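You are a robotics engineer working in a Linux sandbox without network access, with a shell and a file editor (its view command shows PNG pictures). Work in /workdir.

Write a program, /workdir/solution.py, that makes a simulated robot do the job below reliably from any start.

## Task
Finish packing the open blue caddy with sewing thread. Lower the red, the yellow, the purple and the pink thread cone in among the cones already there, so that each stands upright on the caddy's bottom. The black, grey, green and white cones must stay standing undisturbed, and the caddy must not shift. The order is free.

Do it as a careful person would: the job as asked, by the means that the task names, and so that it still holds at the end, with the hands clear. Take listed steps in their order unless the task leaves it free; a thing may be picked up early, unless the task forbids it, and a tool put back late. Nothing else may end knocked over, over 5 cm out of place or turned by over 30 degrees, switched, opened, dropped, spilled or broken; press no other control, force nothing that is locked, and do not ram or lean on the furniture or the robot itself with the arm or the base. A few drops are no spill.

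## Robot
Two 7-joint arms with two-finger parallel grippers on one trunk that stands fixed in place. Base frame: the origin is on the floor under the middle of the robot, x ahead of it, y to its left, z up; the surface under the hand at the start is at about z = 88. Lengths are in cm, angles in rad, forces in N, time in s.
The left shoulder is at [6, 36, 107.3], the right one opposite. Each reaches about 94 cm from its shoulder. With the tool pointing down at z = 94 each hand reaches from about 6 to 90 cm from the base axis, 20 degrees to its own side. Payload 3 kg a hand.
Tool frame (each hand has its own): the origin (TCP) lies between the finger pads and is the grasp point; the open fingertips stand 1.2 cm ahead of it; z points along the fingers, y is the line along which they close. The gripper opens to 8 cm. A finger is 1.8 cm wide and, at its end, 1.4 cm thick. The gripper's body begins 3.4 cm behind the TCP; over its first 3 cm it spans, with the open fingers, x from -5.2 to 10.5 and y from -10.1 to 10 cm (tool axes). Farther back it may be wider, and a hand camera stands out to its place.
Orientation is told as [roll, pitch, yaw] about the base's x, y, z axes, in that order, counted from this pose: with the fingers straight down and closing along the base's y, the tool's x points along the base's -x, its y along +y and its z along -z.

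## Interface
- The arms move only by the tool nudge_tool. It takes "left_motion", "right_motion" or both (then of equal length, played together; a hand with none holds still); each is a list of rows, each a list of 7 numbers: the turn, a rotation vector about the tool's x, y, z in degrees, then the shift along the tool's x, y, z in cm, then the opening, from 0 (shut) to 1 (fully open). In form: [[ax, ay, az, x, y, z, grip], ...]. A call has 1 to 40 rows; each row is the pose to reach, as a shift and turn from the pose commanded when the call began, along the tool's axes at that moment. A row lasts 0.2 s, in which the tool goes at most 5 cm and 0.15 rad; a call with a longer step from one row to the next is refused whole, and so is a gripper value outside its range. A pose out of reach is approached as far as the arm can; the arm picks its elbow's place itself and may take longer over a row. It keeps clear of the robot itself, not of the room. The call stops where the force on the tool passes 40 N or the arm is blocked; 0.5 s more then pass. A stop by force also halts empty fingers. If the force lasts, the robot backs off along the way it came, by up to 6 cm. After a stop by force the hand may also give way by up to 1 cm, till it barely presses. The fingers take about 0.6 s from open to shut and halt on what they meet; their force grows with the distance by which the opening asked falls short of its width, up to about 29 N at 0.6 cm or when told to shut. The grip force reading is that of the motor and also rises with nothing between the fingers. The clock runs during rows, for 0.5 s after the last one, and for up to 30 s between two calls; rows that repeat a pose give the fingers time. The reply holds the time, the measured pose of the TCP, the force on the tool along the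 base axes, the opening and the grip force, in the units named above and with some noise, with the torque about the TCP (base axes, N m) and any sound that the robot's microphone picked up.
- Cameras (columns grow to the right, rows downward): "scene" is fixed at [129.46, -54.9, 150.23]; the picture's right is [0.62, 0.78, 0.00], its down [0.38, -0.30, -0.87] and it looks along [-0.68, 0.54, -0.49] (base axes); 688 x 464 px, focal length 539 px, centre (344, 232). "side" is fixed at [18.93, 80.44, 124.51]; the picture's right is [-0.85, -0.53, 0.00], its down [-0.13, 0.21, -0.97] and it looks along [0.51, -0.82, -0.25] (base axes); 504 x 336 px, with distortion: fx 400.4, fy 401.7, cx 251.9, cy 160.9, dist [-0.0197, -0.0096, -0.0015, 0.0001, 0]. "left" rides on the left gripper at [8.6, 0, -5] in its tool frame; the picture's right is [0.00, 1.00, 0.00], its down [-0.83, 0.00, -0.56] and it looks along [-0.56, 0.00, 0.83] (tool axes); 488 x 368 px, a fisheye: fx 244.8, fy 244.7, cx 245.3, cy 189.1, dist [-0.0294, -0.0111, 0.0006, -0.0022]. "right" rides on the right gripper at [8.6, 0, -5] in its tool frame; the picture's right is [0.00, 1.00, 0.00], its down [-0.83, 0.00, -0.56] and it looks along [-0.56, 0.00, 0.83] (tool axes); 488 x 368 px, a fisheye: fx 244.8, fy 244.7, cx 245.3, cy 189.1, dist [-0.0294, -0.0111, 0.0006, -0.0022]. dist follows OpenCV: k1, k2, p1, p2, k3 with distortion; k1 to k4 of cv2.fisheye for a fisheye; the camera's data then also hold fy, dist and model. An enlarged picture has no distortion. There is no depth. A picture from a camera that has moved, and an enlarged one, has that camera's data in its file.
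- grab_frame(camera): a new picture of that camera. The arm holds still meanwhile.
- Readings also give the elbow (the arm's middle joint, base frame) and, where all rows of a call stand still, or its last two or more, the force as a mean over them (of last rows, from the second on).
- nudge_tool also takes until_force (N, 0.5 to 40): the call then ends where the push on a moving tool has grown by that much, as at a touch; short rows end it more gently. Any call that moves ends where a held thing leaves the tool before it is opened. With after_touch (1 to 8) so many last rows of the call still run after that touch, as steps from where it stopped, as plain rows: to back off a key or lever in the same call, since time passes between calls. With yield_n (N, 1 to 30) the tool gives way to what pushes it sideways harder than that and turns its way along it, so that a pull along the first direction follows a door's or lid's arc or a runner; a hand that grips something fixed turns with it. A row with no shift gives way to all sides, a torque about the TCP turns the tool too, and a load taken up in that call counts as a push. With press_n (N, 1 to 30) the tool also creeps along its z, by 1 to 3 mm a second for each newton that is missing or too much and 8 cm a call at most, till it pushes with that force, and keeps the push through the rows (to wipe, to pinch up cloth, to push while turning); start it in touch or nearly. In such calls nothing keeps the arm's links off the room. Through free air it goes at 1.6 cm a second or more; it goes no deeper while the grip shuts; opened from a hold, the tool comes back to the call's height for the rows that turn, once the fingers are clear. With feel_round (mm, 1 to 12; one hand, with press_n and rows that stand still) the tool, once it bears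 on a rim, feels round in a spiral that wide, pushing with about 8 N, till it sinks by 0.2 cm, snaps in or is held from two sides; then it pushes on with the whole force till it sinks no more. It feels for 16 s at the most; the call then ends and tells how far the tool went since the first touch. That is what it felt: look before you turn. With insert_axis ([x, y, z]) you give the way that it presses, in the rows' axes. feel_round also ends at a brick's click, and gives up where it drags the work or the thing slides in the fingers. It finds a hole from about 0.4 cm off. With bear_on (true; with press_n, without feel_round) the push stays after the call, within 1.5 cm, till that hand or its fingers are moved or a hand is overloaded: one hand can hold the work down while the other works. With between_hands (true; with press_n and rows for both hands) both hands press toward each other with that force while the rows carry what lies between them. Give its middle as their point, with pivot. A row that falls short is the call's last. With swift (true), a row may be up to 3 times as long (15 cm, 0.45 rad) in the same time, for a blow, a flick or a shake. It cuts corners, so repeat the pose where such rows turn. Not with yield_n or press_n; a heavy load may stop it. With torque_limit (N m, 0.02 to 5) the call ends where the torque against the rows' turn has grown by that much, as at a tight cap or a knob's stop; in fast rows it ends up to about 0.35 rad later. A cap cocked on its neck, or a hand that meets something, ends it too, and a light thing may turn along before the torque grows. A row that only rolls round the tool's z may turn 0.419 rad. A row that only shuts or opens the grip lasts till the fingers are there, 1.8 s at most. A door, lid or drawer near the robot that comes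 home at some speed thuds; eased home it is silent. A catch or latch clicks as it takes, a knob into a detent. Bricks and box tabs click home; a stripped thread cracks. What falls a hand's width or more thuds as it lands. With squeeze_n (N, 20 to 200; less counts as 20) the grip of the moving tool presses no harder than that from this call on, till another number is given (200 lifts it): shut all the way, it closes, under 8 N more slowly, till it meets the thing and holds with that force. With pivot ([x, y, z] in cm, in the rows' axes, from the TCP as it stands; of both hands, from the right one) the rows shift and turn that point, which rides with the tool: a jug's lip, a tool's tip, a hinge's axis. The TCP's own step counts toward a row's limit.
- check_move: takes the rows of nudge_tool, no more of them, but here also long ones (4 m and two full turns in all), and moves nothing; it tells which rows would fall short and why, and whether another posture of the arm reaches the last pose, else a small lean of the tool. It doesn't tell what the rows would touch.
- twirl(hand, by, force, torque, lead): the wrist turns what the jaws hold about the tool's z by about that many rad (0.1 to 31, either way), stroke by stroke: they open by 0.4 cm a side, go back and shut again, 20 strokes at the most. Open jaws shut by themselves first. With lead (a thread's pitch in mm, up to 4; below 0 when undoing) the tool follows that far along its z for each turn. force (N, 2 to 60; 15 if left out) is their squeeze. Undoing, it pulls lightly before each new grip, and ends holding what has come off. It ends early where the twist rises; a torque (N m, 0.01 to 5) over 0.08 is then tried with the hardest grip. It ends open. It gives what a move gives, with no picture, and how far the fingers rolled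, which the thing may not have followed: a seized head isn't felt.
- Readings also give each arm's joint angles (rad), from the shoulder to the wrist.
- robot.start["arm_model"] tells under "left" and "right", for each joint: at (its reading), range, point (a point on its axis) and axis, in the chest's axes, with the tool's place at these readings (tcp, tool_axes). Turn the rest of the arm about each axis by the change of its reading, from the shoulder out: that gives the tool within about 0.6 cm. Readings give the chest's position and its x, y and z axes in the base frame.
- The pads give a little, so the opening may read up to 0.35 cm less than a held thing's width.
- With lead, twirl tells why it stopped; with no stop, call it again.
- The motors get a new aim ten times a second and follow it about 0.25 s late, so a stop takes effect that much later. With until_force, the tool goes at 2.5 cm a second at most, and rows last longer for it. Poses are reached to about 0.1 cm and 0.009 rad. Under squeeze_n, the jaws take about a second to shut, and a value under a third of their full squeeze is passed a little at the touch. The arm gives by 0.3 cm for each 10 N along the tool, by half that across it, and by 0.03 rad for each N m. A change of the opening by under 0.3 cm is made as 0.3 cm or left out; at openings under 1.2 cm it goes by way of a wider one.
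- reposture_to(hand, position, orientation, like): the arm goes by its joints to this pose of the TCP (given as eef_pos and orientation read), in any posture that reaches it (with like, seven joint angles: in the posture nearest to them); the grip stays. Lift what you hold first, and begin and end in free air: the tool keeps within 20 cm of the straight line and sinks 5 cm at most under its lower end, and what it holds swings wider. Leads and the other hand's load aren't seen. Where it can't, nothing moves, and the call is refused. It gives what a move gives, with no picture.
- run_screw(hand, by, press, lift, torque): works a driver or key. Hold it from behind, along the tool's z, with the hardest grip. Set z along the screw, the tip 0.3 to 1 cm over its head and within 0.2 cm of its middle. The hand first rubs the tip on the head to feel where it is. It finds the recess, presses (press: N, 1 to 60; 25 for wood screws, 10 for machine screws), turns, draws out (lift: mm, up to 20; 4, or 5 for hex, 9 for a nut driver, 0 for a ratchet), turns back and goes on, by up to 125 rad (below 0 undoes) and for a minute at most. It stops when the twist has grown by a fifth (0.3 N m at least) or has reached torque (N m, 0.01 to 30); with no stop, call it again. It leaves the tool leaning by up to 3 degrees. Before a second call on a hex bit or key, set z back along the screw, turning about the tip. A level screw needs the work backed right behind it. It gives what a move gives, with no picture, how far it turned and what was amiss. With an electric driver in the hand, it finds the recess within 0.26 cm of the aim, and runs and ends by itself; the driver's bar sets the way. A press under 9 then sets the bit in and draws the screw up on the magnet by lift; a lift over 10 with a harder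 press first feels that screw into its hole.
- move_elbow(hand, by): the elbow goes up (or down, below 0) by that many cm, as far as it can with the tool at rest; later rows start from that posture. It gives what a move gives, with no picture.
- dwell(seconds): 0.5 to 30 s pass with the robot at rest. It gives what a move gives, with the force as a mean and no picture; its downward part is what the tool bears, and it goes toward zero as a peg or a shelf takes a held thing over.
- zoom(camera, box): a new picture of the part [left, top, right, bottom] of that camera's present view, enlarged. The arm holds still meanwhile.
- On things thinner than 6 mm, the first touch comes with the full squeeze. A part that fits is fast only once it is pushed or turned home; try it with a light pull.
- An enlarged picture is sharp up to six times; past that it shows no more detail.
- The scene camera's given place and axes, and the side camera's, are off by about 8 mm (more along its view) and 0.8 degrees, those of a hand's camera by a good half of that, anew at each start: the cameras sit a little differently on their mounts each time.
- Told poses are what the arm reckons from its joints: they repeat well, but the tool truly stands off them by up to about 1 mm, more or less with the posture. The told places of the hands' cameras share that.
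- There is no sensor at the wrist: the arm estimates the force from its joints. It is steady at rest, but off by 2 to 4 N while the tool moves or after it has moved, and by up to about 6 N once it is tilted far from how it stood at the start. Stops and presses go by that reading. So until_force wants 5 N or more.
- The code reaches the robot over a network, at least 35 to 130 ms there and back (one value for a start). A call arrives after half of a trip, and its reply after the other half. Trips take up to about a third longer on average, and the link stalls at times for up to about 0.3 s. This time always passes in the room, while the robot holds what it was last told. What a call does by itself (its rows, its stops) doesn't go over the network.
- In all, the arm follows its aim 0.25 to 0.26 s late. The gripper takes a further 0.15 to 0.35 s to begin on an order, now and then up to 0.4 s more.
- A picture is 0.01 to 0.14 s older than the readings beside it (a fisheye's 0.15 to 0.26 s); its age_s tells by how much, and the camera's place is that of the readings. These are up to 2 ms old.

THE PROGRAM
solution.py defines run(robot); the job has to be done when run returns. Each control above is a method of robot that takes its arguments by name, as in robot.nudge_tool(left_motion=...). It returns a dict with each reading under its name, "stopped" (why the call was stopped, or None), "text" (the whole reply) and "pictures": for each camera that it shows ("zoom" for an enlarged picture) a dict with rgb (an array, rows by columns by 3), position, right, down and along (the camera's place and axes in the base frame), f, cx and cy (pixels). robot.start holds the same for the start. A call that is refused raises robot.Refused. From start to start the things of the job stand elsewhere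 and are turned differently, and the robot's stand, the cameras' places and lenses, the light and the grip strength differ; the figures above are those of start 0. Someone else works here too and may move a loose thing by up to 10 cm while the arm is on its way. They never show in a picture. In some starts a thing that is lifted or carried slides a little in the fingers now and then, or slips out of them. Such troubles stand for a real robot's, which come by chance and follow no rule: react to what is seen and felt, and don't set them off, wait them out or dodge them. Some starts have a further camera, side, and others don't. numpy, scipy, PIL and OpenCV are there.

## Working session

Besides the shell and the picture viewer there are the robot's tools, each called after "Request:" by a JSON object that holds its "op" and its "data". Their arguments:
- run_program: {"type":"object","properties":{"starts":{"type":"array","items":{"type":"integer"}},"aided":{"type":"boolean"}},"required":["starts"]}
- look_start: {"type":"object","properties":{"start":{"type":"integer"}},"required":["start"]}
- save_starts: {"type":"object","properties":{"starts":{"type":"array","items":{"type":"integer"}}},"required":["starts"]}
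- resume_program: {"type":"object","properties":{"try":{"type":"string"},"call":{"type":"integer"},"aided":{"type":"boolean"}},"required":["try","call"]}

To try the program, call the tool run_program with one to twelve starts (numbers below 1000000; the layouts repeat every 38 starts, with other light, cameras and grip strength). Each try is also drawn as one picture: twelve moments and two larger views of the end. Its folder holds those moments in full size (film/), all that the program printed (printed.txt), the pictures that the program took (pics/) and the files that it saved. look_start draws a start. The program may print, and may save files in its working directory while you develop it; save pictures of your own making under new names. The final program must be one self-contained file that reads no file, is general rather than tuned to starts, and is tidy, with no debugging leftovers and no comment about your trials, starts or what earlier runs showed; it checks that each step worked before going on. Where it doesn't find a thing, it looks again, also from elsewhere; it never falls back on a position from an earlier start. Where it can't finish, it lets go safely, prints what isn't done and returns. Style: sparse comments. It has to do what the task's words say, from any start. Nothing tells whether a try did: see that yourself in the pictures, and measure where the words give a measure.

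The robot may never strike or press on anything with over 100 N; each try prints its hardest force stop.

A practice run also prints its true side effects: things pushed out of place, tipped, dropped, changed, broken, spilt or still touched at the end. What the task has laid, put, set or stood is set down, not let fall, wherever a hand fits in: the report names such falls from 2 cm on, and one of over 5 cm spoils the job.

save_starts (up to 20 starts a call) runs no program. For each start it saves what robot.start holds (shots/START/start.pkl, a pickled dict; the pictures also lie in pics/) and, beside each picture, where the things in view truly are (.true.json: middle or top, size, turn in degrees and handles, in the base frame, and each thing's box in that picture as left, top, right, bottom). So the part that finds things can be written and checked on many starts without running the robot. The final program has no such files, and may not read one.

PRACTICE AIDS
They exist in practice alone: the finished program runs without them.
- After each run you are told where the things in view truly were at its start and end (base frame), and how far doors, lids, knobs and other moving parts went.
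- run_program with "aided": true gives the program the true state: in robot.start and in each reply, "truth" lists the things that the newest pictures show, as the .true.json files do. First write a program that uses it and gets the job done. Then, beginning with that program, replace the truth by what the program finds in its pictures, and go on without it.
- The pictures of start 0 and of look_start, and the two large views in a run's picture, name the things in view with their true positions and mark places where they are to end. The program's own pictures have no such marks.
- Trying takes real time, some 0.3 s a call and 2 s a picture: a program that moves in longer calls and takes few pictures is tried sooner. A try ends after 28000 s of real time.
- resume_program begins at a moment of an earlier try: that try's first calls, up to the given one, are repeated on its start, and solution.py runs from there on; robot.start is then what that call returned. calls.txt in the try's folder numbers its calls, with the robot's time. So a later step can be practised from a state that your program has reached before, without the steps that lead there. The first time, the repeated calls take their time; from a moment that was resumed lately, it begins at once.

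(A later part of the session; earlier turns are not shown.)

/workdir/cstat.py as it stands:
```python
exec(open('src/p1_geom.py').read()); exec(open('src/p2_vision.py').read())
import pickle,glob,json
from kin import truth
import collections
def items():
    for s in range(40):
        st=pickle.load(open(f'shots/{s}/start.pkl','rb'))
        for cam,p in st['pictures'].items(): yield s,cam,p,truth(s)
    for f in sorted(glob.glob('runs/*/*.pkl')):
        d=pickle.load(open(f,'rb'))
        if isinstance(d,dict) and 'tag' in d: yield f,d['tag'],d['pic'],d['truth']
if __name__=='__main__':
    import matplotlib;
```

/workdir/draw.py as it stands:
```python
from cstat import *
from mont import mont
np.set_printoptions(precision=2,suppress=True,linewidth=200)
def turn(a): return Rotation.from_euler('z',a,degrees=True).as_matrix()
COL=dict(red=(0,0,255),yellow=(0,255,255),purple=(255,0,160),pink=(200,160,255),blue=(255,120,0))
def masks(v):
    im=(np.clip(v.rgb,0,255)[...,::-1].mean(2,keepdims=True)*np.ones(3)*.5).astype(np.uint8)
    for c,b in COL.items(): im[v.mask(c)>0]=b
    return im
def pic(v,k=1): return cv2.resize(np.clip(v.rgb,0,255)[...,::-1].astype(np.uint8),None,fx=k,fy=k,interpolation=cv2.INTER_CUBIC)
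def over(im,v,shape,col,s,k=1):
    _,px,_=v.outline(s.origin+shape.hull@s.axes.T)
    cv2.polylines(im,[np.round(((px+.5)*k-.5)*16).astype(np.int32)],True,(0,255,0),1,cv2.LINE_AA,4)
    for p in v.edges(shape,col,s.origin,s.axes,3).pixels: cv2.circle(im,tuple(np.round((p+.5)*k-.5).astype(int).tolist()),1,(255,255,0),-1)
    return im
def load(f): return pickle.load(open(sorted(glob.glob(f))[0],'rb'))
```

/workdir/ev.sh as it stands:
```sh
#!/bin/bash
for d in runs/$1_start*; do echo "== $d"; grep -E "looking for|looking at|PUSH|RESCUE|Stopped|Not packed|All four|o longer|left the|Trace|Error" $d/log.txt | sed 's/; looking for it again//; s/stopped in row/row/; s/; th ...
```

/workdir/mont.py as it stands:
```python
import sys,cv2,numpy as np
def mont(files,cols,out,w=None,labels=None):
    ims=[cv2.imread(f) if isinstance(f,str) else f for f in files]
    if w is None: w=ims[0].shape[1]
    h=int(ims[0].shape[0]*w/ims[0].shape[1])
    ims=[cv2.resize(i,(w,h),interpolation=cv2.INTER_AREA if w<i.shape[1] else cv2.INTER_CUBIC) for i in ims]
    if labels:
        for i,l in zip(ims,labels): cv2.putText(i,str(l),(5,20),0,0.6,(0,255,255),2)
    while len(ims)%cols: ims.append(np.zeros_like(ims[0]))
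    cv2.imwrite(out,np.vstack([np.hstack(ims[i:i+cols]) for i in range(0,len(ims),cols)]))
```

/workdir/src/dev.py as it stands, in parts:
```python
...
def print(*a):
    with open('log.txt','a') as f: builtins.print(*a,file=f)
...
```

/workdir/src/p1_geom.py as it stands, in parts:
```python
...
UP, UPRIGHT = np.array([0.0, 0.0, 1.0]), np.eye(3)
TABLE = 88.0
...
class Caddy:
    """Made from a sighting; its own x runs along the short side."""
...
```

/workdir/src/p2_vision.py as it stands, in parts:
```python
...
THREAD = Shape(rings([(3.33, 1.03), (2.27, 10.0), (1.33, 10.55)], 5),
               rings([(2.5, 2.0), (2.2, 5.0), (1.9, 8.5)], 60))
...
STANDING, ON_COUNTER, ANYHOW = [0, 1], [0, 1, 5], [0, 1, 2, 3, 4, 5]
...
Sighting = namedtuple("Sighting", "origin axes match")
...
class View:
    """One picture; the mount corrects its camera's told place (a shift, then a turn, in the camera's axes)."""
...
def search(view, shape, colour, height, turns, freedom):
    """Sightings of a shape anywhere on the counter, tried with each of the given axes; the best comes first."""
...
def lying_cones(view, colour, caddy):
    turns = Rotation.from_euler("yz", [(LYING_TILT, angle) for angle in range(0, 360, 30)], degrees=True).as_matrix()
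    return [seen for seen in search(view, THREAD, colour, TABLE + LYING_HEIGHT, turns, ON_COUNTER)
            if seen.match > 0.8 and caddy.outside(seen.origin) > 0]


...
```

Request:
{"op": "run_program", "data": {"starts": [72,73,66,71,75,67], "aided": true}}

```text
start 72: the program ran to its end; ended at 364 s after 165 calls; force stops 0; side effects: none; picture: runs/019_start72/film.png
truly, at the start (base frame, cm): thread cone middle [54.9, 24.1, 93.7], turned 17.0 degrees; room caddy top [67.4, -2.0, 88.3], turned -90.0 degrees; thread cone middle [89.1, 40.3, 93.7], turned 96.0 degrees; thread cone middle [63.6, -35.5, 93.7], turned -37.0 degrees; thread cone middle [90.0, -18.9, 93.7], turned -143.0 degrees; thread cone middle [73.9, 8.5, 94.1], turned 180.0 degrees; thread cone middle [73.9, -12.5, 94.1], turned 180.0 degrees; thread cone middle [60.9, 8.5, 94.1], turned 180.0 degrees; thread cone middle [60.9, -12.5, 94.1], turned 180.0 degrees; room caddy middle [67.4, -2.0, 93.0], turned -90.0 degrees; laundry list pad middle [68.0, -48.0, 88.4], turned -86.0 degrees
truly, at the end (base frame, cm): thread cone middle [67.4, 3.9, 94.1], turned 15.0 degrees; room caddy top [67.4, -1.9, 88.3], turned -90.0 degrees; thread cone middle [61.4, -1.8, 94.1], turned 69.0 degrees; thread cone middle [67.6, -7.7, 94.1], turned 47.0 degrees; thread cone middle [91.2, -27.7, 90.6], turned -173.0 degrees; thread cone middle [73.9, 8.6, 94.1], turned -180.0 degrees; thread cone middle [74.0, -12.4, 94.1], turned -180.0 degrees; thread cone middle [60.9, 8.5, 94.1], turned -180.0 degrees; thread cone middle [61.0, -12.5, 94.1], turned -180.0 degrees; laundry list pad middle [68.0, -48.0, 88.4], turned -86.0 degrees; film sleeve middle [75.0, 45.0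, 88.0], its own corners [[85.0, 58.0, 88.0], [65.0, 58.0, 88.0], [65.0, 32.0, 88.0], [85.0, 32.0, 88.0]], 100% lying open
truly, parts that move: tickets drawer slides from 0 (shut) to 390 (open) mm: 0 at the start, 0 to 0 on the way, 0 at the end; bag sealer timer dial turns from -80 (shut) to 80 (open) degrees: -80 at the start, -80 to -80 on the way, -80 at the end; ticket printer power switch turns from 0 (shut) to 24 (open) degrees: -0 at the start, -0 to -0 on the way, -0 at the end; ticket printer print key slides from 0 (shut) to 3 (open) mm: -0 at the start, -0 to -0 on the way, -0 at the end; ticket printer lid turns from 0 (shut) to 95 (open) degrees: -0 at the start, -0 to -0 on the way, -0 at the end; bag sealer arm turns from 0 (shut) to 18 (open) degrees: -0 at the start, -0 to -0 on the way, -0 at the end

start 73: the program ran to its end; ended at 909 s after 384 calls; force stops 0; side effects: none; picture: runs/019_start73/film.png
truly, at the start (base frame, cm): thread cone middle [59.4, 23.6, 93.7], turned 75.0 degrees; room caddy top [84.4, -2.0, 88.3], turned -90.0 degrees; thread cone middle [90.8, 33.5, 93.7], turned 48.0 degrees; thread cone middle [61.3, -9.4, 93.7], turned 48.0 degrees; thread cone middle [89.9, -43.6, 93.7], turned -43.0 degrees; thread cone middle [90.9, 8.5, 94.1], turned 180.0 degrees; thread cone middle [90.9, -12.5, 94.1], turned 180.0 degrees; thread cone middle [77.9, 8.5, 94.1], turned 180.0 degrees; thread cone middle [77.9, -12.5, 94.1], turned 180.0 degrees; laundry list pad middle [68.0, -48.0, 88.4], turned -86.0 degrees; film sleeve middle [75.0, 45.0, 88.0], its own corners [[85.0, 58.0, 88.0], [65.0, 58.0, 88.0], [65.0, 32.0, 88.0], [85.0, 32.0, 88.0]], 100% lying open; room caddy middle [84.4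, -2.0, 93.0], turned -90.0 degrees; bag sealer timer dial middle [96.8, 30.0, 91.2], turned to -80.0 degrees (shut -80.0, open 80.0)
truly, at the end (base frame, cm): thread cone middle [84.3, 3.8, 94.1], turned 107.0 degrees; room caddy top [84.4, -2.0, 88.3], turned -90.0 degrees; thread cone middle [91.3, 24.7, 90.7], turned 0.0 degrees; thread cone middle [84.6, -8.0, 94.1], turned 125.0 degrees; thread cone middle [89.7, -2.3, 94.1], turned -130.0 degrees; thread cone middle [90.9, 8.5, 94.1], turned 180.0 degrees; thread cone middle [90.9, -12.5, 94.1], turned 180.0 degrees; thread cone middle [77.9, 8.5, 94.1], turned 180.0 degrees; thread cone middle [77.9, -12.5, 94.1], turned 180.0 degrees; laundry list pad middle [68.0, -48.0, 88.4], turned -86.0 degrees; film sleeve middle [75.0, 45.0, 88.0], its own corners [[85.0, 58.0, 88.0], [65.0, 58.0, 88.0], [65.0, 32.0, 88.0], [85.0, 32.0, 88.0]], 100% lying open
truly, parts that move: bag sealer timer dial turns from -80 (shut) to 80 (open) degrees: -80 at the start, -80 to -80 on the way, -80 at the end; bag sealer arm turns from 0 (shut) to 18 (open) degrees: -0 at the start, -0 to -0 on the way, -0 at the end; tickets drawer slides from 0 (shut) to 390 (open) mm: 0 at the start, 0 to 0 on the way, 0 at the end; ticket printer power switch turns from 0 (shut) to 24 (open) degrees: -0 at the start, -0 to -0 on the way, -0 at the end; ticket printer print key slides from 0 (shut) to 3 (open) mm: -0 at the start, -0 to -0 on the way, -0 at the end; ticket printer lid turns from 0 (shut) to 95 (open) degrees: -0 at the start, -0 to -0 on the way, -0 at the end

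start 66: the program ran to its end; ended at 606 s after 257 calls; force stops 0; side effects: film sleeve was pushed out of place; picture: runs/019_start66/film.png
truly, at the start (base frame, cm): thread cone middle [74.8, 26.0, 93.7], turned -44.0 degrees; room caddy top [81.8, 3.0, 88.3], turned -90.0 degrees; thread cone middle [85.9, 30.6, 93.7], turned -84.0 degrees; thread cone middle [86.3, -24.4, 93.7], turned -130.0 degrees; thread cone middle [98.3, -39.1, 93.7], turned 178.0 degrees; thread cone middle [88.3, 13.5, 94.1], turned 180.0 degrees; thread cone middle [88.3, -7.5, 94.1], turned 180.0 degrees; thread cone middle [75.3, 13.5, 94.1], turned 180.0 degrees; thread cone middle [75.3, -7.5, 94.1], turned 180.0 degrees; laundry list pad middle [68.0, -43.0, 88.4], turned -86.0 degrees; film sleeve middle [75.0, 50.0, 88.0], its own corners [[85.0, 63.0, 88.0], [65.0, 63.0, 88.0], [65.0, 37.0, 88.0], [85.0, 37.0, 88.0]], 100% lying open; room caddy middle [81.8, 3.0, 93.0], turned -90.0 degrees
truly, at the end (base frame, cm): thread cone middle [81.7, 8.8, 94.1], turned -39.0 degrees; room caddy top [81.8, 3.0, 88.3], turned -90.0 degrees; thread cone middle [87.3, 3.1, 94.1], turned 134.0 degrees; thread cone middle [81.9, -3.2, 94.1], turned -14.0 degrees; thread cone middle [76.3, 3.5, 94.1], turned -180.0 degrees; thread cone middle [88.3, 13.5, 94.1], turned 180.0 degrees; thread cone middle [88.3, -7.5, 94.1], turned 180.0 degrees; thread cone middle [75.3, 13.5, 94.1], turned 180.0 degrees; thread cone middle [75.3, -7.5, 94.1], turned 180.0 degrees; laundry list pad middle [68.0, -43.0, 88.4], turned -86.0 degrees; film sleeve middle [70.9, 39.8, 88.3], its own corners [[80.1, 45.6, 88.0], [62.2, 36.6, 88.0], [57.1, 42.0, 88.0], [73.7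, 53.2, 88.0]], 73% lying open
truly, parts that move: bag sealer timer dial turns from -80 (shut) to 80 (open) degrees: -80 at the start, -80 to -80 on the way, -80 at the end; bag sealer arm turns from 0 (shut) to 18 (open) degrees: -0 at the start, -0 to -0 on the way, -0 at the end; tickets drawer slides from 0 (shut) to 390 (open) mm: 0 at the start, 0 to 0 on the way, 0 at the end; ticket printer power switch turns from 0 (shut) to 24 (open) degrees: -0 at the start, -0 to -0 on the way, -0 at the end; ticket printer print key slides from 0 (shut) to 3 (open) mm: -0 at the start, -0 to -0 on the way, -0 at the end; ticket printer lid turns from 0 (shut) to 95 (open) degrees: -0 at the start, -0 to -0 on the way, -0 at the end

start 71: the program ran to its end; ended at 1060 s after 464 calls; force stops 0; side effects: film sleeve was pushed out of place; picture: runs/019_start71/film.png
truly, at the start (base frame, cm): thread cone middle [54.4, 11.9, 93.7], turned -143.0 degrees; room caddy top [75.0, -6.1, 88.3], turned -90.0 degrees; thread cone middle [91.7, 31.1, 93.7], turned 84.0 degrees; thread cone middle [80.2, -32.6, 93.7], turned -178.0 degrees; thread cone middle [89.0, -46.9, 93.7], turned 21.0 degrees; thread cone middle [81.5, 4.4, 94.1], turned 180.0 degrees; thread cone middle [81.5, -16.6, 94.1], turned 180.0 degrees; thread cone middle [68.5, 4.4, 94.1], turned 180.0 degrees; thread cone middle [68.5, -16.6, 94.1], turned 180.0 degrees; room caddy middle [75.0, -6.1, 93.0], turned -90.0 degrees; laundry list pad middle [68.0, -48.0, 88.4], turned -86.0 degrees; film sleeve middle [75.0, 45.0, 88.0], its own corners [[85.0, 58.0, 88.0], [65.0, 58.0, 88.0], [65.0, 32.0, 88.0], [85.0, 32.0, 88.0]], 100% lying open; bag sealer timer dial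 middle [96.8, 30.0, 91.2], turned to -80.0 degrees (shut -80.0, open 80.0)
truly, at the end (base frame, cm): thread cone middle [71.3, 52.5, 90.6], turned -103.0 degrees; room caddy top [75.0, -6.1, 88.3], turned -90.0 degrees; thread cone middle [92.3, 22.2, 90.6], turned -12.0 degrees; thread cone middle [79.7, -8.6, 94.1], turned -13.0 degrees; thread cone middle [92.2, -38.6, 90.6], turned -27.0 degrees; thread cone middle [81.5, 4.4, 94.1], turned 180.0 degrees; thread cone middle [81.5, -16.6, 94.1], turned 180.0 degrees; thread cone middle [68.5, 4.4, 94.1], turned 180.0 degrees; thread cone middle [68.5, -16.6, 94.1], turned 180.0 degrees; film sleeve middle [72.8, 50.5, 92.3], its own corners [[77.7, 56.4, 90.3], [67.7, 51.3, 94.6], [79.8, 48.6, 101.3], [82.4, 50.4, 88.0]], 40% lying open; laundry list pad middle [68.0, -48.0, 88.4], turned -86.0 degrees
truly, parts that move: bag sealer timer dial turns from -80 (shut) to 80 (open) degrees: -80 at the start, -80 to -80 on the way, -80 at the end; ticket printer print key slides from 0 (shut) to 3 (open) mm: -0 at the start, -0 to -0 on the way, -0 at the end; ticket printer power switch turns from 0 (shut) to 24 (open) degrees: -0 at the start, -0 to -0 on the way, -0 at the end; ticket printer lid turns from 0 (shut) to 95 (open) degrees: -0 at the start, -0 to -0 on the way, -0 at the end; bag sealer arm turns from 0 (shut) to 18 (open) degrees: -0 at the start, -0 to -0 on the way, -0 at the end; tickets drawer slides from 0 (shut) to 390 (open) mm: 0 at the start, 0 to 0 on the way, 0 at the end

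start 75: the program ran to its end; ended at 926 s after 400 calls; force stops 0; side effects: none; picture: runs/019_start75/film.png
truly, at the start (base frame, cm): thread cone middle [55.8, 41.4, 93.7], turned 133.0 degrees; room caddy top [63.8, -2.0, 88.3], turned -90.0 degrees; thread cone middle [86.3, 24.5, 93.7], turned 50.0 degrees; thread cone middle [64.3, -30.1, 93.7], turned -121.0 degrees; thread cone middle [76.5, -23.2, 93.7], turned -99.0 degrees; thread cone middle [70.3, 8.5, 94.1], turned 180.0 degrees; thread cone middle [70.3, -12.5, 94.1], turned 180.0 degrees; thread cone middle [57.3, 8.5, 94.1], turned 180.0 degrees; thread cone middle [57.3, -12.5, 94.1], turned 180.0 degrees; film sleeve middle [75.0, 45.0, 88.0], its own corners [[85.0, 58.0, 88.0], [65.0, 58.0, 88.0], [65.0, 32.0, 88.0], [85.0, 32.0, 88.0]], 100% lying open; room caddy middle [63.8, -2.0, 93.0], turned -90.0 degrees; laundry list pad middle [68.0, -48.0, 88.4], turned -86.0 degrees; bag sealer timer dial middle [96.8, 30.0, 91.2], turned to -80.0 degrees (shut -80.0, open 80.0)
truly, at the end (base frame, cm): thread cone middle [63.8, 3.8, 94.1], turned 104.0 degrees; room caddy top [63.8, -2.0, 88.3], turned -90.0 degrees; thread cone middle [57.9, -1.9, 94.1], turned 45.0 degrees; thread cone middle [80.0, -32.7, 90.7], turned -93.0 degrees; thread cone middle [69.7, -2.1, 94.1], turned -53.0 degrees; thread cone middle [70.3, 8.5, 94.1], turned 180.0 degrees; thread cone middle [70.3, -12.5, 94.1], turned 180.0 degrees; thread cone middle [57.3, 8.5, 94.1], turned 180.0 degrees; thread cone middle [57.3, -12.5, 94.1], turned 180.0 degrees; laundry list pad middle [68.0, -48.0, 88.4], turned -86.0 degrees; film sleeve middle [73.5, 44.8, 88.0], its own corners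 [[83.1, 58.0, 88.0], [63.1, 57.5, 88.0], [63.8, 31.5, 88.0], [83.8, 32.0, 88.0]], 100% lying open
truly, parts that move: bag sealer timer dial turns from -80 (shut) to 80 (open) degrees: -80 at the start, -80 to -80 on the way, -80 at the end; tickets drawer slides from 0 (shut) to 390 (open) mm: 0 at the start, 0 to 0 on the way, 0 at the end; ticket printer power switch turns from 0 (shut) to 24 (open) degrees: -0 at the start, -0 to -0 on the way, -0 at the end; bag sealer arm turns from 0 (shut) to 18 (open) degrees: -0 at the start, -0 to -0 on the way, -0 at the end; ticket printer print key slides from 0 (shut) to 3 (open) mm: -0 at the start, -0 to -0 on the way, -0 at the end

start 67: the program ran to its end; ended at 1160 s after 1201 calls; force stops 1, the hardest at 50 N; side effects: none; picture: runs/019_start67/film.png
truly, at the start (base frame, cm): thread cone middle [55.9, 16.0, 93.7], turned -141.0 degrees; room caddy top [75.0, -13.9, 88.3], turned -90.0 degrees; thread cone middle [75.8, 23.7, 93.7], turned -5.0 degrees; thread cone middle [73.4, -40.8, 93.7], turned 107.0 degrees; thread cone middle [89.5, -49.3, 93.7], turned -156.0 degrees; thread cone middle [81.5, -3.4, 94.1], turned 180.0 degrees; thread cone middle [81.5, -24.4, 94.1], turned 180.0 degrees; thread cone middle [68.5, -3.4, 94.1], turned 180.0 degrees; thread cone middle [68.5, -24.4, 94.1], turned 180.0 degrees; film sleeve middle [75.0, 40.0, 88.0], its own corners [[85.0, 53.0, 88.0], [65.0, 53.0, 88.0], [65.0, 27.0, 88.0], [85.0, 27.0, 88.0]], 100% lying open; room caddy middle [75.0, -13.9, 93.0], turned -90.0 degrees; laundry list pad middle [68.0, -53.0, 88.4], turned -86.0 degrees
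truly, at the end (base frame, cm): thread cone middle [56.3, 24.6, 93.7], turned -139.0 degrees; room caddy top [75.0, -13.9, 88.3], turned -90.0 degrees; thread cone middle [60.0, 14.8, 90.7], turned -66.0 degrees; thread cone middle [75.0, -19.0, 94.1], turned 110.0 degrees; thread cone middle [80.0, -11.9, 94.1], turned -107.0 degrees; thread cone middle [81.5, -3.4, 94.1], turned 180.0 degrees; thread cone middle [81.5, -24.4, 94.1], turned 180.0 degrees; thread cone middle [68.5, -3.4, 94.1], turned 180.0 degrees; thread cone middle [68.5, -24.4, 94.1], turned 180.0 degrees; film sleeve middle [75.0, 40.0, 88.0], its own corners [[85.0, 53.0, 88.0], [65.0, 53.0, 88.0], [65.0, 27.0, 88.0], [85.0, 27.0, 88.0]], 100% lying open; laundry list pad middle [68.0, -53.0, 88.4], turned -86.0 degrees
truly, parts that move: tickets drawer slides from 0 (shut) to 390 (open) mm: 0 at the start, 0 to 0 on the way, 0 at the end; bag sealer timer dial turns from -80 (shut) to 80 (open) degrees: -80 at the start, -80 to -80 on the way, -80 at the end; bag sealer arm turns from 0 (shut) to 18 (open) degrees: -0 at the start, -0 to -0 on the way, -0 at the end; folding board left flap turns from 0 (shut) to 165 (open) degrees: -0 at the start, -0 to -0 on the way, -0 at the end; ticket printer print key slides from 0 (shut) to 3 (open) mm: -0 at the start, -0 to -0 on the way, -0 at the end; ticket printer power switch turns from 0 (shut) to 24 (open) degrees: -0 at the start, -0 to -0 on the way, -0 at the end; ticket printer lid turns from 0 (shut) to 95 (open) degrees: -0 at the start, -0 to -0 on the way, -0 at the end
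```

```bash
cd /workdir && ./ev.sh 019 150 | grep -v "pushed over" | sed 's/0000000000006//; s/ \+/ /g'; grep -c CHECK runs/019*/log.txt
```

```text
== runs/019_start66
 1 90.9 l tcp[ 74.71 25.95 105.81] err5.69 y-28 l40 op3.67 f[-0.2, 0.2, -0.5] rel[ -0.11 0.65 -12.11] cone[74.6, 26.6, 93.7] tilt0 row 8 (left hand)
 1 red: the cone slipped out
 1 PUSH yellow [85.91 30.49 88. ] 140
 1 RESCUE left yellow [83.4 32.46 91. ] 144 pick -216 -40 place [61. 23. 97.1] -13 53.40
 1 PUSH purple [ 86.31 -24.58 88. ] 242
 1 RESCUE right purple [ 84.71 -27.02 91. ] -121 pick 224 -40 place [ 62. -24. 97.1] 12 53.40
 1 460.7 l tcp[ 74.58 26.51 102.7 ] err8.80 y-8 l10 op1.91 f[-1.4, 0.3, -1.5] rel[-0.08 -0.01 -9. ] cone[74.5, 26.5, 93.7] tilt0 row 5 (left hand): t
 1 red: the cone slipped out
 1 All four cones stand in the caddy.
== runs/019_start67
 1 PUSH red [55.64 16. 88. ] 82
 1 PUSH yellow [75.52 23.7 88. ] 335
 1 RESCUE left yellow [77.82 21.7 91. ] -29 pick -194 -20 place [54.53 42.53 90.46] 23 -20
 1 RESCUE left yellow [63.29 43.5 91. ] -175 pick -175 -40 place [58. 8. 97.1] -28 53.40
 7 red: the arm cannot take that posture
 1 RESCUE right yellow [65.35 16.57 91. ] -161 pick 49 20 place [53. -7.8 90.46] 61 20
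 1 yellow: the hand met something on its way down; looking at everything again
 1 Stopped: no grasp fits
 1 Not packed: red, yellow
== runs/019_start71
 1 PUSH pink [ 88.74 -46.66 88. ] 73
 1 PUSH purple [ 80.13 -32.71 88. ] 162
 1 RESCUE right purple [ 77. -32.13 91. ] 175 pick 205 -40 place [ 56.51 -32.26 90.46] 214 -40
 1 RESCUE right purple [ 65.59 -31.62 91. ] -176 pick 184 -40 place [56. -6. 97.1] 31 53.40
 1 PUSH red [54.17 11.78 88. ] 88
 1 RESCUE left red [51.82 15.68 91. ] 77 pick -253 -40 place [72.52 42.65 90.46] -144 -40
 1 472.5 l tcp[ 63.05 33.41 112.51] err13.23 y-199 l-40 op2.42 f[-2.9, 1.2, -0.8] rel[ 1.75 -0.81 -21.81] cone[64.8, 32.6, 90.7] tilt93 row 9 (left 
 1 red: the cone slipped out
 1 RESCUE left red [67.48 27.62 91. ] 133 pick -197 -40 place [72.52 42.65 90.46] -144 -40
 1 517.0 l tcp[ 61.27 34.19 110.82] err1.68 y-197 l-40 op0.0 f[-0.8, 0.7, -1.1] rel[ 0.03 1.11 -20.12] cone[61.3, 35.3, 90.7] tilt93 row 15 (left h
 1 red: the cone slipped out
 1 RESCUE left red [63.96 30.3 91. ] 122 pick -208 -40 place [72.52 42.65 90.46] -144 -40
 1 565.4 l tcp[ 62.29 39.07 112.45] err10.84 y-193 l-40 op1.93 f[-1.8, 1.0, -1.4] rel[ 0.21 0.83 -21.75] cone[62.5, 39.9, 90.7] tilt93 row 4 (left 
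 1 red: the cone slipped out
 1 RESCUE left red [65.9 35.46 91. ] 132 pick -198 -40 place [72.52 42.65 90.46] -144 -40
 1 618.4 l tcp[ 72.49 42.66 102.52] err9.06 y-144 l-40 op1.29 f[1.0, 2.1, -3.8] rel[ 1.31 -0.06 -11.92] cone[73.8, 42.6, 90.6] tilt93 row 12 (left h
 1 red: the cone slipped out
 1 RESCUE left red [78.93 43.37 91. ] -169 pick -139 -40 place [72.52 42.65 90.46] -144 -40
 1 662.2 l tcp[ 70.14 41.58 106.38] err6.12 y-139 l-40 op0.0 f[-1.1, 2.1, -3.9] rel[ 3.96 5.52 -11.98] cone[74.1, 47.1, 94.4] tilt35 row 12 (left h
 1 red: the cone slipped out
 1 PUSH yellow [91.49 30.93 88. ] 261
 1 Stopped: no grasp fits
 1 Not packed: red, yellow, pink
== runs/019_start72
 1 PUSH pink [ 89.88 -18.9 88. ] 275
 1 RESCUE right pink [ 90.28 -22.8 91. ] -81 pick 129 -40 place [ 77.12 -31.99 90.46] 65 -40
 1 pink: the hand met something on its way down; looking at everything again
 1 Stopped: no grasp fits
 1 Not packed: pink
== runs/019_start73
 1 PUSH purple [61.33 -9.43 88. ] 287
 1 RESCUE right purple [ 62.65 -12.22 91. ] -69 pick 141 -20 place [ 59.53 -28.49 90.46] 38 -20
 1 RESCUE right purple [ 68.44 -27.06 91. ] -174 pick 201 -40 place [ 63. -28. 97.1] 8 53.40
 1 PUSH pink [ 89.79 -43.33 88. ] 98
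 1 RESCUE right pink [ 89.69 -40.52 91. ] 93 pick 123 -25 place [ 53.5 -35.07 90.46] 211 -25
 1 RESCUE right pink [ 62.49 -34.73 91. ] -178 pick 197 -40 place [ 57. -35. 97.1] 1 53.40
 1 PUSH red [59.41 23.59 88. ] 357
 1 red: the arm cannot take that posture
 1 RESCUE left red [62.68 22.12 91. ] -20 pick -200 0 place [56.92 8.66 90.46] -28 0
 1 RESCUE left red [64.95 4.36 91. ] 152 pick -208 -40 place [60. 7. 97.1] -28 53.40
 1 PUSH yellow [90.85 33.43 88. ] 269
 1 Stopped: no grasp fits
 1 Not packed: yellow
== runs/019_start75
 1 PUSH red [55.84 41.31 88. ] 44
 1 RESCUE left red [59.24 42.3 91. ] 15 pick 15 -40 place [60. 25. 97.1] -12 53.40
 1 PUSH yellow [86.44 24.38 88. ] 62
 2 yellow: the arm cannot take that posture
 1 PUSH purple [ 64.27 -30.28 88. ] 307
 1 RESCUE right purple [ 72.96 -29.56 91. ] -70 pick 125 0 place [ 76.5 -33.14 90.46] 17 0
 1 RESCUE right purple [ 85.54 -32.67 91. ] -179 pick 211 -40 place [ 76.5 -33.14 90.46] 212 -40
 1 RESCUE right purple [ 85.51 -32.43 91. ] -177 pick 213 -40 place [ 76.5 -33.14 90.46] 212 -40
 1 RESCUE right purple [ 85.46 -32.42 91. ] -177 pick 213 -40 place [ 76.5 -33.14 90.46] 212 -40
 1 RESCUE right purple [ 85.53 -32.53 91. ] -178 pick 212 -40 place [ 76.5 -33.14 90.46] 212 -40
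 1 RESCUE right purple [ 85.54 -32.49 91. ] -177 pick 213 -40 place [ 76.5 -33.14 90.46] 212 -40
 1 RESCUE right purple [ 85.49 -32.45 91. ] -177 pick 213 -40 place [ 76.5 -33.14 90.46] 212 -40
 1 Not packed: purple
runs/019_start66/log.txt:12
runs/019_start67/log.txt:505
runs/019_start71/log.txt:39
runs/019_start72/log.txt:4
runs/019_start73/log.txt:40
runs/019_start75/log.txt:59
```

```bash
cd /workdir && for s in 67 73 75; do echo == $s; grep -B3 "cannot take" runs/019_start$s/log.txt | grep -v "^--" | cut -c1-250 | head -12; done; echo; grep -B5 -A1 "passed its\|met something" runs/019_start67/log.txt runs/019_start72/log.txt | cut -c18-230; grep -A3 "RESCUE right purple \[ 85.54 -32.67" -B12 runs/019_start75/log.txt | cut -c1-220
```

```text
== 67
  420.8 l tcp[ 55.08  16.13 103.99] err7.51 y-160 l-41 op8.0 f[-1.5, -1.0, 1.7] rel[  4.92  -1.33 -13.29] cone[60.0, 14.8, 90.7] tilt93 
  421.8 l tcp[ 54.91  16.25 104.05] err11.92 y-159 l-41 op8.0 f[-0.5, -1.7, 2.0] rel[  5.09  -1.45 -13.35] cone[60.0, 14.8, 90.7] tilt93 
   CHECK left hand would fall short: row 1, 2, 3, 4, 5, 6, 7, 8, 9, 10, 11, 12, 13, 14, 15 (row 1: joint 5, 6 at its end (1 is at the shoulder); short by 3.9 cm and 0.89 rad; another posture of the arm reaches the last pose)
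red: the arm cannot take that posture; looking for it again
  507.8 l tcp[ 53.45  18.84 107.16] err4.34 y-158 l-45 op8.0 f[-0.8, -1.5, 0.2] rel[  2.85   5.76 -13.46] cone[56.3, 24.6, 93.7] tilt0 
  508.8 l tcp[ 53.33  18.9  107.17] err8.27 y-158 l-45 op8.0 f[-0.7, -1.4, 1.8] rel[  2.97   5.7  -13.47] cone[56.3, 24.6, 93.7] tilt0 
   CHECK left hand would fall short: row 1, 2, 3, 4, 5, 6, 7, 8, 9, 10, 11, 12, 13, 14, 15 (row 1: joint 5, 6 at its end (1 is at the shoulder); short by 2.7 cm and 0.908 rad; another posture of the arm reaches the last pose)
red: the arm cannot take that posture; looking for it again
  594.2 l tcp[ 51.71  21.81 111.02] err2.68 y-157 l-48 op8.0 f[-0.8, -1.1, 2.1] rel[  4.59   2.79 -17.32] cone[56.3, 24.6, 93.7] tilt0 
  595.2 l tcp[ 51.61  21.9  110.87] err5.48 y-157 l-48 op8.0 f[-1.3, -1.3, 1.8] rel[  4.69   2.7  -17.17] cone[56.3, 24.6, 93.7] tilt0 
   CHECK left hand would fall short: row 1, 2, 3, 4, 5, 6, 7, 8, 9, 10, 11, 12, 13, 14, 15 (row 1: joint 5, 6 at its end (1 is at the shoulder); short by 1.8 cm and 0.908 rad; another posture of the arm reaches the last pose)
red: the arm cannot take that posture; looking for it again
== 73
PLAN left red [26.6  36.05 88.  ] [84.46  3.72 88.4 ] score0.52 lean-20 depth2.4 (-180, 8.0, -172, 6.6)
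  545.1 l tcp[ 26.52  36.03 112.49] err0.08 y-180 l-20 op7.98 f[1.8, -1.3, 1.9] rel[ 41.28 -15.63 -21.89] cone[67.8, 20.4, 90.6] tilt93 
   CHECK left hand would fall short: row 4, 5, 6, 7, 8 (row 4: joint 2, 4 at its end (1 is at the shoulder); short by 2.7 cm and 0.0 rad; another posture of the arm reaches the last pose)
red: the arm cannot take that posture; looking for it again
== 75
  358.8 l tcp[ 70.28  10.57 113.96] err0.03 y-105 l-12 op7.99 f[0.9, -0.1, -0.7] rel[  0.02  -2.07 -19.86] cone[70.3, 8.5, 94.1] tilt0 
  360.2 l tcp[ 72.03  12.43 113.72] err13.27 y-90 l-10 op7.99 f[0.9, -0.6, 0.5] rel[ -1.73  -3.93 -19.62] cone[70.3, 8.5, 94.1] tilt0 
   CHECK left hand would fall short: row 1, 2 (row 1: joint 1 at its end (1 is at the shoulder); short by 3.1 cm and 0.332 rad; another posture of the arm reaches the last pose)
yellow: the arm cannot take that posture; looking for it again
  377.2 l tcp[ 70.31  10.54 113.98] err0.04 y-105 l-15 op7.99 f[0.2, -0.9, -0.6] rel[ -0.01  -2.04 -19.88] cone[70.3, 8.5, 94.1] tilt0 
  378.2 l tcp[ 70.73  11.01 113.91] err14.38 y-101 l-14 op7.99 f[0.8, -0.4, -0.1] rel[ -0.43  -2.51 -19.81] cone[70.3, 8.5, 94.1] tilt0 
   CHECK left hand would fall short: row 1, 2, 3, 4, 8, 9 (row 1: joint 1 at its end (1 is at the shoulder); short by 4.8 cm and 0.506 rad; another posture of the arm reaches the last pose)
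yellow: the arm cannot take that posture; looking for it again

log.txt-   CHECK left hand would fall short: row 1, 2, 3, 4, 5, 6, 7, 8, 9, 10, 11, 12, 13, 14, 15 (row 1: joint 5, 6 at its end (1 is at the shoulder); short by 4.6 cm and 1.204 rad; another posture of the arm re
log.txt-   CHECK left hand would fall short: row 1, 2, 3, 4, 5, 6, 7, 8, 9, 10, 11, 12, 13, 14, 15 (row 1: joint 5, 6 at its end (1 is at the shoulder); short by 4.6 cm and 1.204 rad; another posture of the arm re
log.txt-  903.3 l tcp[ 52.97  27.13 111.2 ] err19.64 y-151 l-48 op8.0 f[-1.7, -1.3, 1.2] rel[  3.33  -2.53 -17.5 ] cone[56.3, 24.6, 93.7] tilt0 
log.txt-   CHECK every row is in reach
log.txt-RESCUE right yellow [65.35 16.57 91.  ] -161 pick 49 20 place [53.   -7.8  90.46] 61 20
log.txt:  909.1 r tcp[ 57.27  10.96 113.04] err2.81 y52 l22 op8.0 f[0.5, 0.6, -2.4] rel[  2.73   3.84 -22.34] cone[60.0, 14.8, 90.7] tilt93 stopped in row 19 (left hand): the force on the tool passed its limit at 
log.txt:yellow: the hand met something on its way down; looking at everything again
log.txt-  913.5 r tcp[ 50.68 -41.94 124.88] err1.59 y17 l12 op8.0 f[0.8, 1.0, -0.2]  

log.txt-  215.0 r tcp[ 90.17 -31.79 112.51] err0.07 y129 l-40 op7.99 f[-0.8, 0.5, -0.3] rel[  0.93   3.99 -21.91] cone[91.1, -27.8, 90.6] tilt94 
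log.txt-  221.8 r tcp[ 91.71 -31.75  97.48] err0.05 y129 l-40 op7.99 f[-0.5, -0.1, -1.6] rel[-0.61  3.95 -6.88] cone[91.1, -27.8, 90.6] tilt94 
log.txt-   look 26 confirm_rescue
log.txt-   fit confirm pink [ 90.09 -22.18  91.  ] moved0.65 m0.91
log.txt-  225.4 r tcp[ 91.63 -31.34  92.35] err1.90 y129 l-40 op7.99 f[-1.2, -1.8, -1.1] rel[-0.43  3.64 -1.75] cone[91.2, -27.7, 90.6] tilt94 stopped in row 9 (right hand): the force on the tool changed by as muc
log.txt:pink: the hand met something on its way down; looking at everything again
log.txt-  228.2 r tcp[ 90.55 -31.25 111.58] err0.20 y129 l-40 op7.99 f[-1.5, -0.5, -1.0] rel[  0.65   3.55 -20.98] cone[91.2, -27.7, 90.6] tilt94 
  539.8 r tcp[ 66.9  -18.28 116.2 ] err0.08 y99 l-15 op7.96 f[-1.0, -0.2, -1.3]  
  543.8 r tcp[ 59.15  -3.45 115.36] err0.10 y195 l-30 op7.96 f[-0.3, -0.8, -2.6] rel[ -1.25   1.55 -21.26] cone[57.9, -1.9, 94.1] tilt0 
   look 60 look_at_look_into_caddy
   fit contents blue [63.71 -2.08 88.  ] moved0.13 m0.95
   INSPECT set() [('pink', array([69.87, -2.19])), ('grey', array([ 70.29, -12.69])), ('white', array([ 57.24, -12.65])), ('yellow', array([57.87, -2.  ])), ('green', array([57.31,  8.5 ])), ('red', array([63.89,  3.68])
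   CHECK right hand would fall short: row 12, 13, 14, 15 (row 12: joint 7 at its end (1 is at the shoulder); short by 0.4 cm and 1.745 rad; another posture of the arm reaches the last pose)
   CHECK right hand would fall short: row 12, 13, 14, 15 (row 12: joint 7 at its end (1 is at the shoulder); short by 2.0 cm and 1.518 rad; another posture of the arm reaches the last pose)
   CHECK right hand would fall short: row 12, 13, 14, 15 (row 12: joint 7 at its end (1 is at the shoulder); short by 0.5 cm and 1.745 rad; another posture of the arm reaches the last pose)
   CHECK right hand would fall short: row 12, 13, 14, 15 (row 12: joint 7 at its end (1 is at the shoulder); short by 2.1 cm and 1.536 rad; another posture of the arm reaches the last pose)
   CHECK right hand would fall short: row 12, 13, 14, 15 (row 12: joint 7 at its end (1 is at the shoulder); short by 0.4 cm and 1.728 rad; another posture of the arm reaches the last pose)
   CHECK right hand would fall short: row 12, 13, 14, 15 (row 12: joint 7 at its end (1 is at the shoulder); short by 2.0 cm and 1.518 rad; another posture of the arm reaches the last pose)
   CHECK every row is in reach
RESCUE right purple [ 85.54 -32.67  91.  ] -179 pick 211 -40 place [ 76.5  -33.14  90.46] 212 -40
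  550.4 r tcp[ 76.49 -32.87 112.41] err0.10 y211 l-40 op7.96 f[0.4, 1.6, -1.4] rel[  3.61   0.17 -21.71] cone[80.1, -32.7, 90.7] tilt93 
  557.2 r tcp[ 76.46 -32.81  97.48] err0.03 y211 l-40 op7.96 f[0.1, -0.1, -1.7] rel[ 3.64  0.11 -6.78] cone[80.1, -32.7, 90.7] tilt93 
   look 61 confirm_rescue
```

```bash
cd /workdir && cat runs/01[016]*/log.txt | grep " tcp" | grep -v "stopped" | sed 's/.* err\([0-9.]*\) .*/\1 &/' | sort -rn | head -8 | cut -c1-170; grep -B8 "PLAN left red \[26" runs/019_start73/log.txt | grep look; cat > t16.py <<'E'
from draw import *
import sys
L=open('runs/019_start73/log.txt').read().split('\n'); i=[k for k,l in enumerate(L) if l.startswith('PLAN left red [26')][0]
n=[int(l.split()[1]) for l in L[i-14:i] if l.strip().startswith('look')]
ims=[]
for k in n[-2:]:
    d=load(f'runs/019_start73/{k:03d}_*'); v=View(d['pic'],d['mount']); im=pic(v)
    for s in search(v,THREAD,'red',TABLE,[UPRIGHT],STANDING): print(k,d['tag'],s.origin,s.match); over(im,v,THREAD,'red',s)
    ims.append(im)
cv2.imwrite('v/a.png',np.hstack(ims))
E
python3 t16.py; python3 - <<'E'
import pickle
for s in (0,5,9):
    st=pickle.load(open(f'/workdir/shots/{s}/start.pkl','rb'))
    print(st['left_joint angles'],st['right_joint angles'],st['arm_model']['right']['range'][6],st['arm_model']['right']['axis'][6],st['arm_model']['right']['axis'][0])
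E
```

```text
0.29   883.6 l tcp[ 87.91  34.37 111.22] err0.29 y-1 l15 op5.02 f[0.4, 0.3, -2.3] rel[-0.11  0.03 -3.42] cone[87.8, 34.4, 107.8] tilt1 
0.25   79.8 l tcp[ 73.17  -6.15 111.35] err0.25 y-2 l10 op4.89 f[-0.7, -2.2, -3.3] rel[ 0.13 -0.05 -3.35] cone[73.3, -6.2, 108.0] tilt1 
0.25   674.7 l tcp[ 87.83  34.27 111.34] err0.25 y-1 l15 op5.02 f[1.5, 0.8, -1.5] rel[-0.03  0.03 -3.34] cone[87.8, 34.3, 108.0] tilt0 
0.24   814.1 l tcp[ 87.69  34.39 111.29] err0.24 y-1 l15 op5.02 f[1.8, 0.4, -2.2] rel[-0.09  0.01 -3.29] cone[87.6, 34.4, 108.0] tilt0 
0.24   327.6 l tcp[ 87.73  34.39 111.27] err0.24 y-1 l15 op5.02 f[-0.9, 1.4, -1.4] rel[-0.13  0.01 -3.37] cone[87.6, 34.4, 107.9] tilt1 
0.24   206.9 r tcp[ 83.43 -48.38 112.27] err0.24 y-9 l15 op7.99 f[-1.1, -1.8, 1.0] rel[ -0.03  -0.32 -18.57] cone[83.4, -48.7, 93.7] tilt0 
0.21   286.8 r tcp[ 85.16 -31.39 112.36] err0.21 y3 l10 op8.02 f[-1.5, 0.6, 1.1] rel[  2.64   0.09 -18.66] cone[87.8, -31.3, 93.7] tilt0 
0.20   304.0 l tcp[ 51.83  42.05 123.91] err0.20 y-18 l12 op7.99 f[1.9, -1.6, -0.2]  
   look 43 look_at_survey
   look 44 look_at_survey
   look 45 look_at_survey
44 look_at_survey [68.89 19.68 88.  ] 0.5137614678899083
45 look_at_survey [64.75 21.97 88.  ] 0.265625
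45 look_at_survey [70.03 20.73 88.  ] 0.196078431372549
[0.138, -0.295, 0.145, 2.267, 0.045, 1.168, 0.255] [0.028, -0.215, 0.079, 2.239, 0.019, 1.117, 0.094] [-3.64774, 2.07694] [0.0003, 0.0004, -1.0] [0.0, 0.0, 1.0]
[0.12, 0.08, 0.056, 1.759, -0.005, 1.302, 0.176] [0.037, -0.106, 0.047, 1.913, 0.005, 1.337, 0.082] [-3.64774, 2.07694] [-0.001, 0.0001, -1.0] [0.0, 0.0, 1.0]
[0.194, -0.202, 0.113, 2.004, 0.023, 1.339, 0.298] [0.297, -0.084, 0.086, 1.847, 0.007, 1.377, 0.382] [-3.64774, 2.07694] [0.0, 0.0, -1.0] [0.0, 0.0, 1.0]
```

View /workdir/v/a.png

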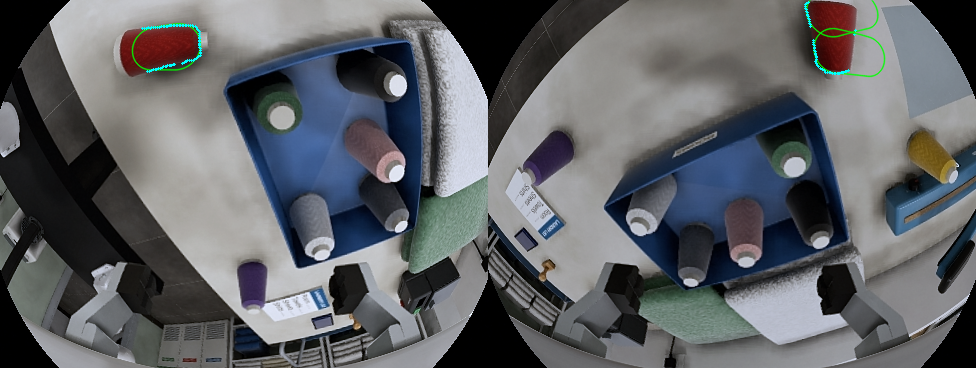

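```bash
cd /workdir && cat > t16.py <<'E'
from draw import *
ims=[]
for k in range(30,44):
    d=load(f'runs/019_start73/{k:03d}_*'); v=View(d['pic'],d['mount']); im=pic(v)
    S=[s for s in search(v,THREAD,'red',TABLE,[UPRIGHT],STANDING) if s.match>.55]
    ly=lying_cones(v,'red',Caddy(Sighting(np.array([84.4,-2,88]),UPRIGHT,1)))
    print(k,d['tag'],[(s.origin,round(s.match,2)) for s in S],[(s.origin,round(s.match,2)) for s in ly[:1]])
    for s in S: over(im,v,THREAD,'red',s)
    if any(s.origin[0]<45 for s in S) or 'genexpr' in d['tag']: ims.append(im)
cv2.imwrite('v/a.png',np.hstack(ims[:3]))
E
python3 t16.py
```

```text
30 confirm_grasp [] []
31 hang_g [] []
32 hang_g [] []
33 look_at_look_into_caddy [] []
34 look_at_<genexpr> [] []
35 look_at_<genexpr> [] []
36 look_at_look_into_caddy [] []
37 survey_g [] []
38 survey_g [] [(array([62.19, 22.1 , 91.  ]), 1.0)]
39 look_at_find_caddy [] []
40 look_at_survey [] []
41 look_at_survey [(array([26.6 , 36.05, 88.  ]), 0.64)] [(array([62.54, 22.  , 91.  ]), 0.97)]
42 look_at_survey [] [(array([62.28, 22.12, 91.  ]), 1.0)]
43 look_at_survey [] []
```

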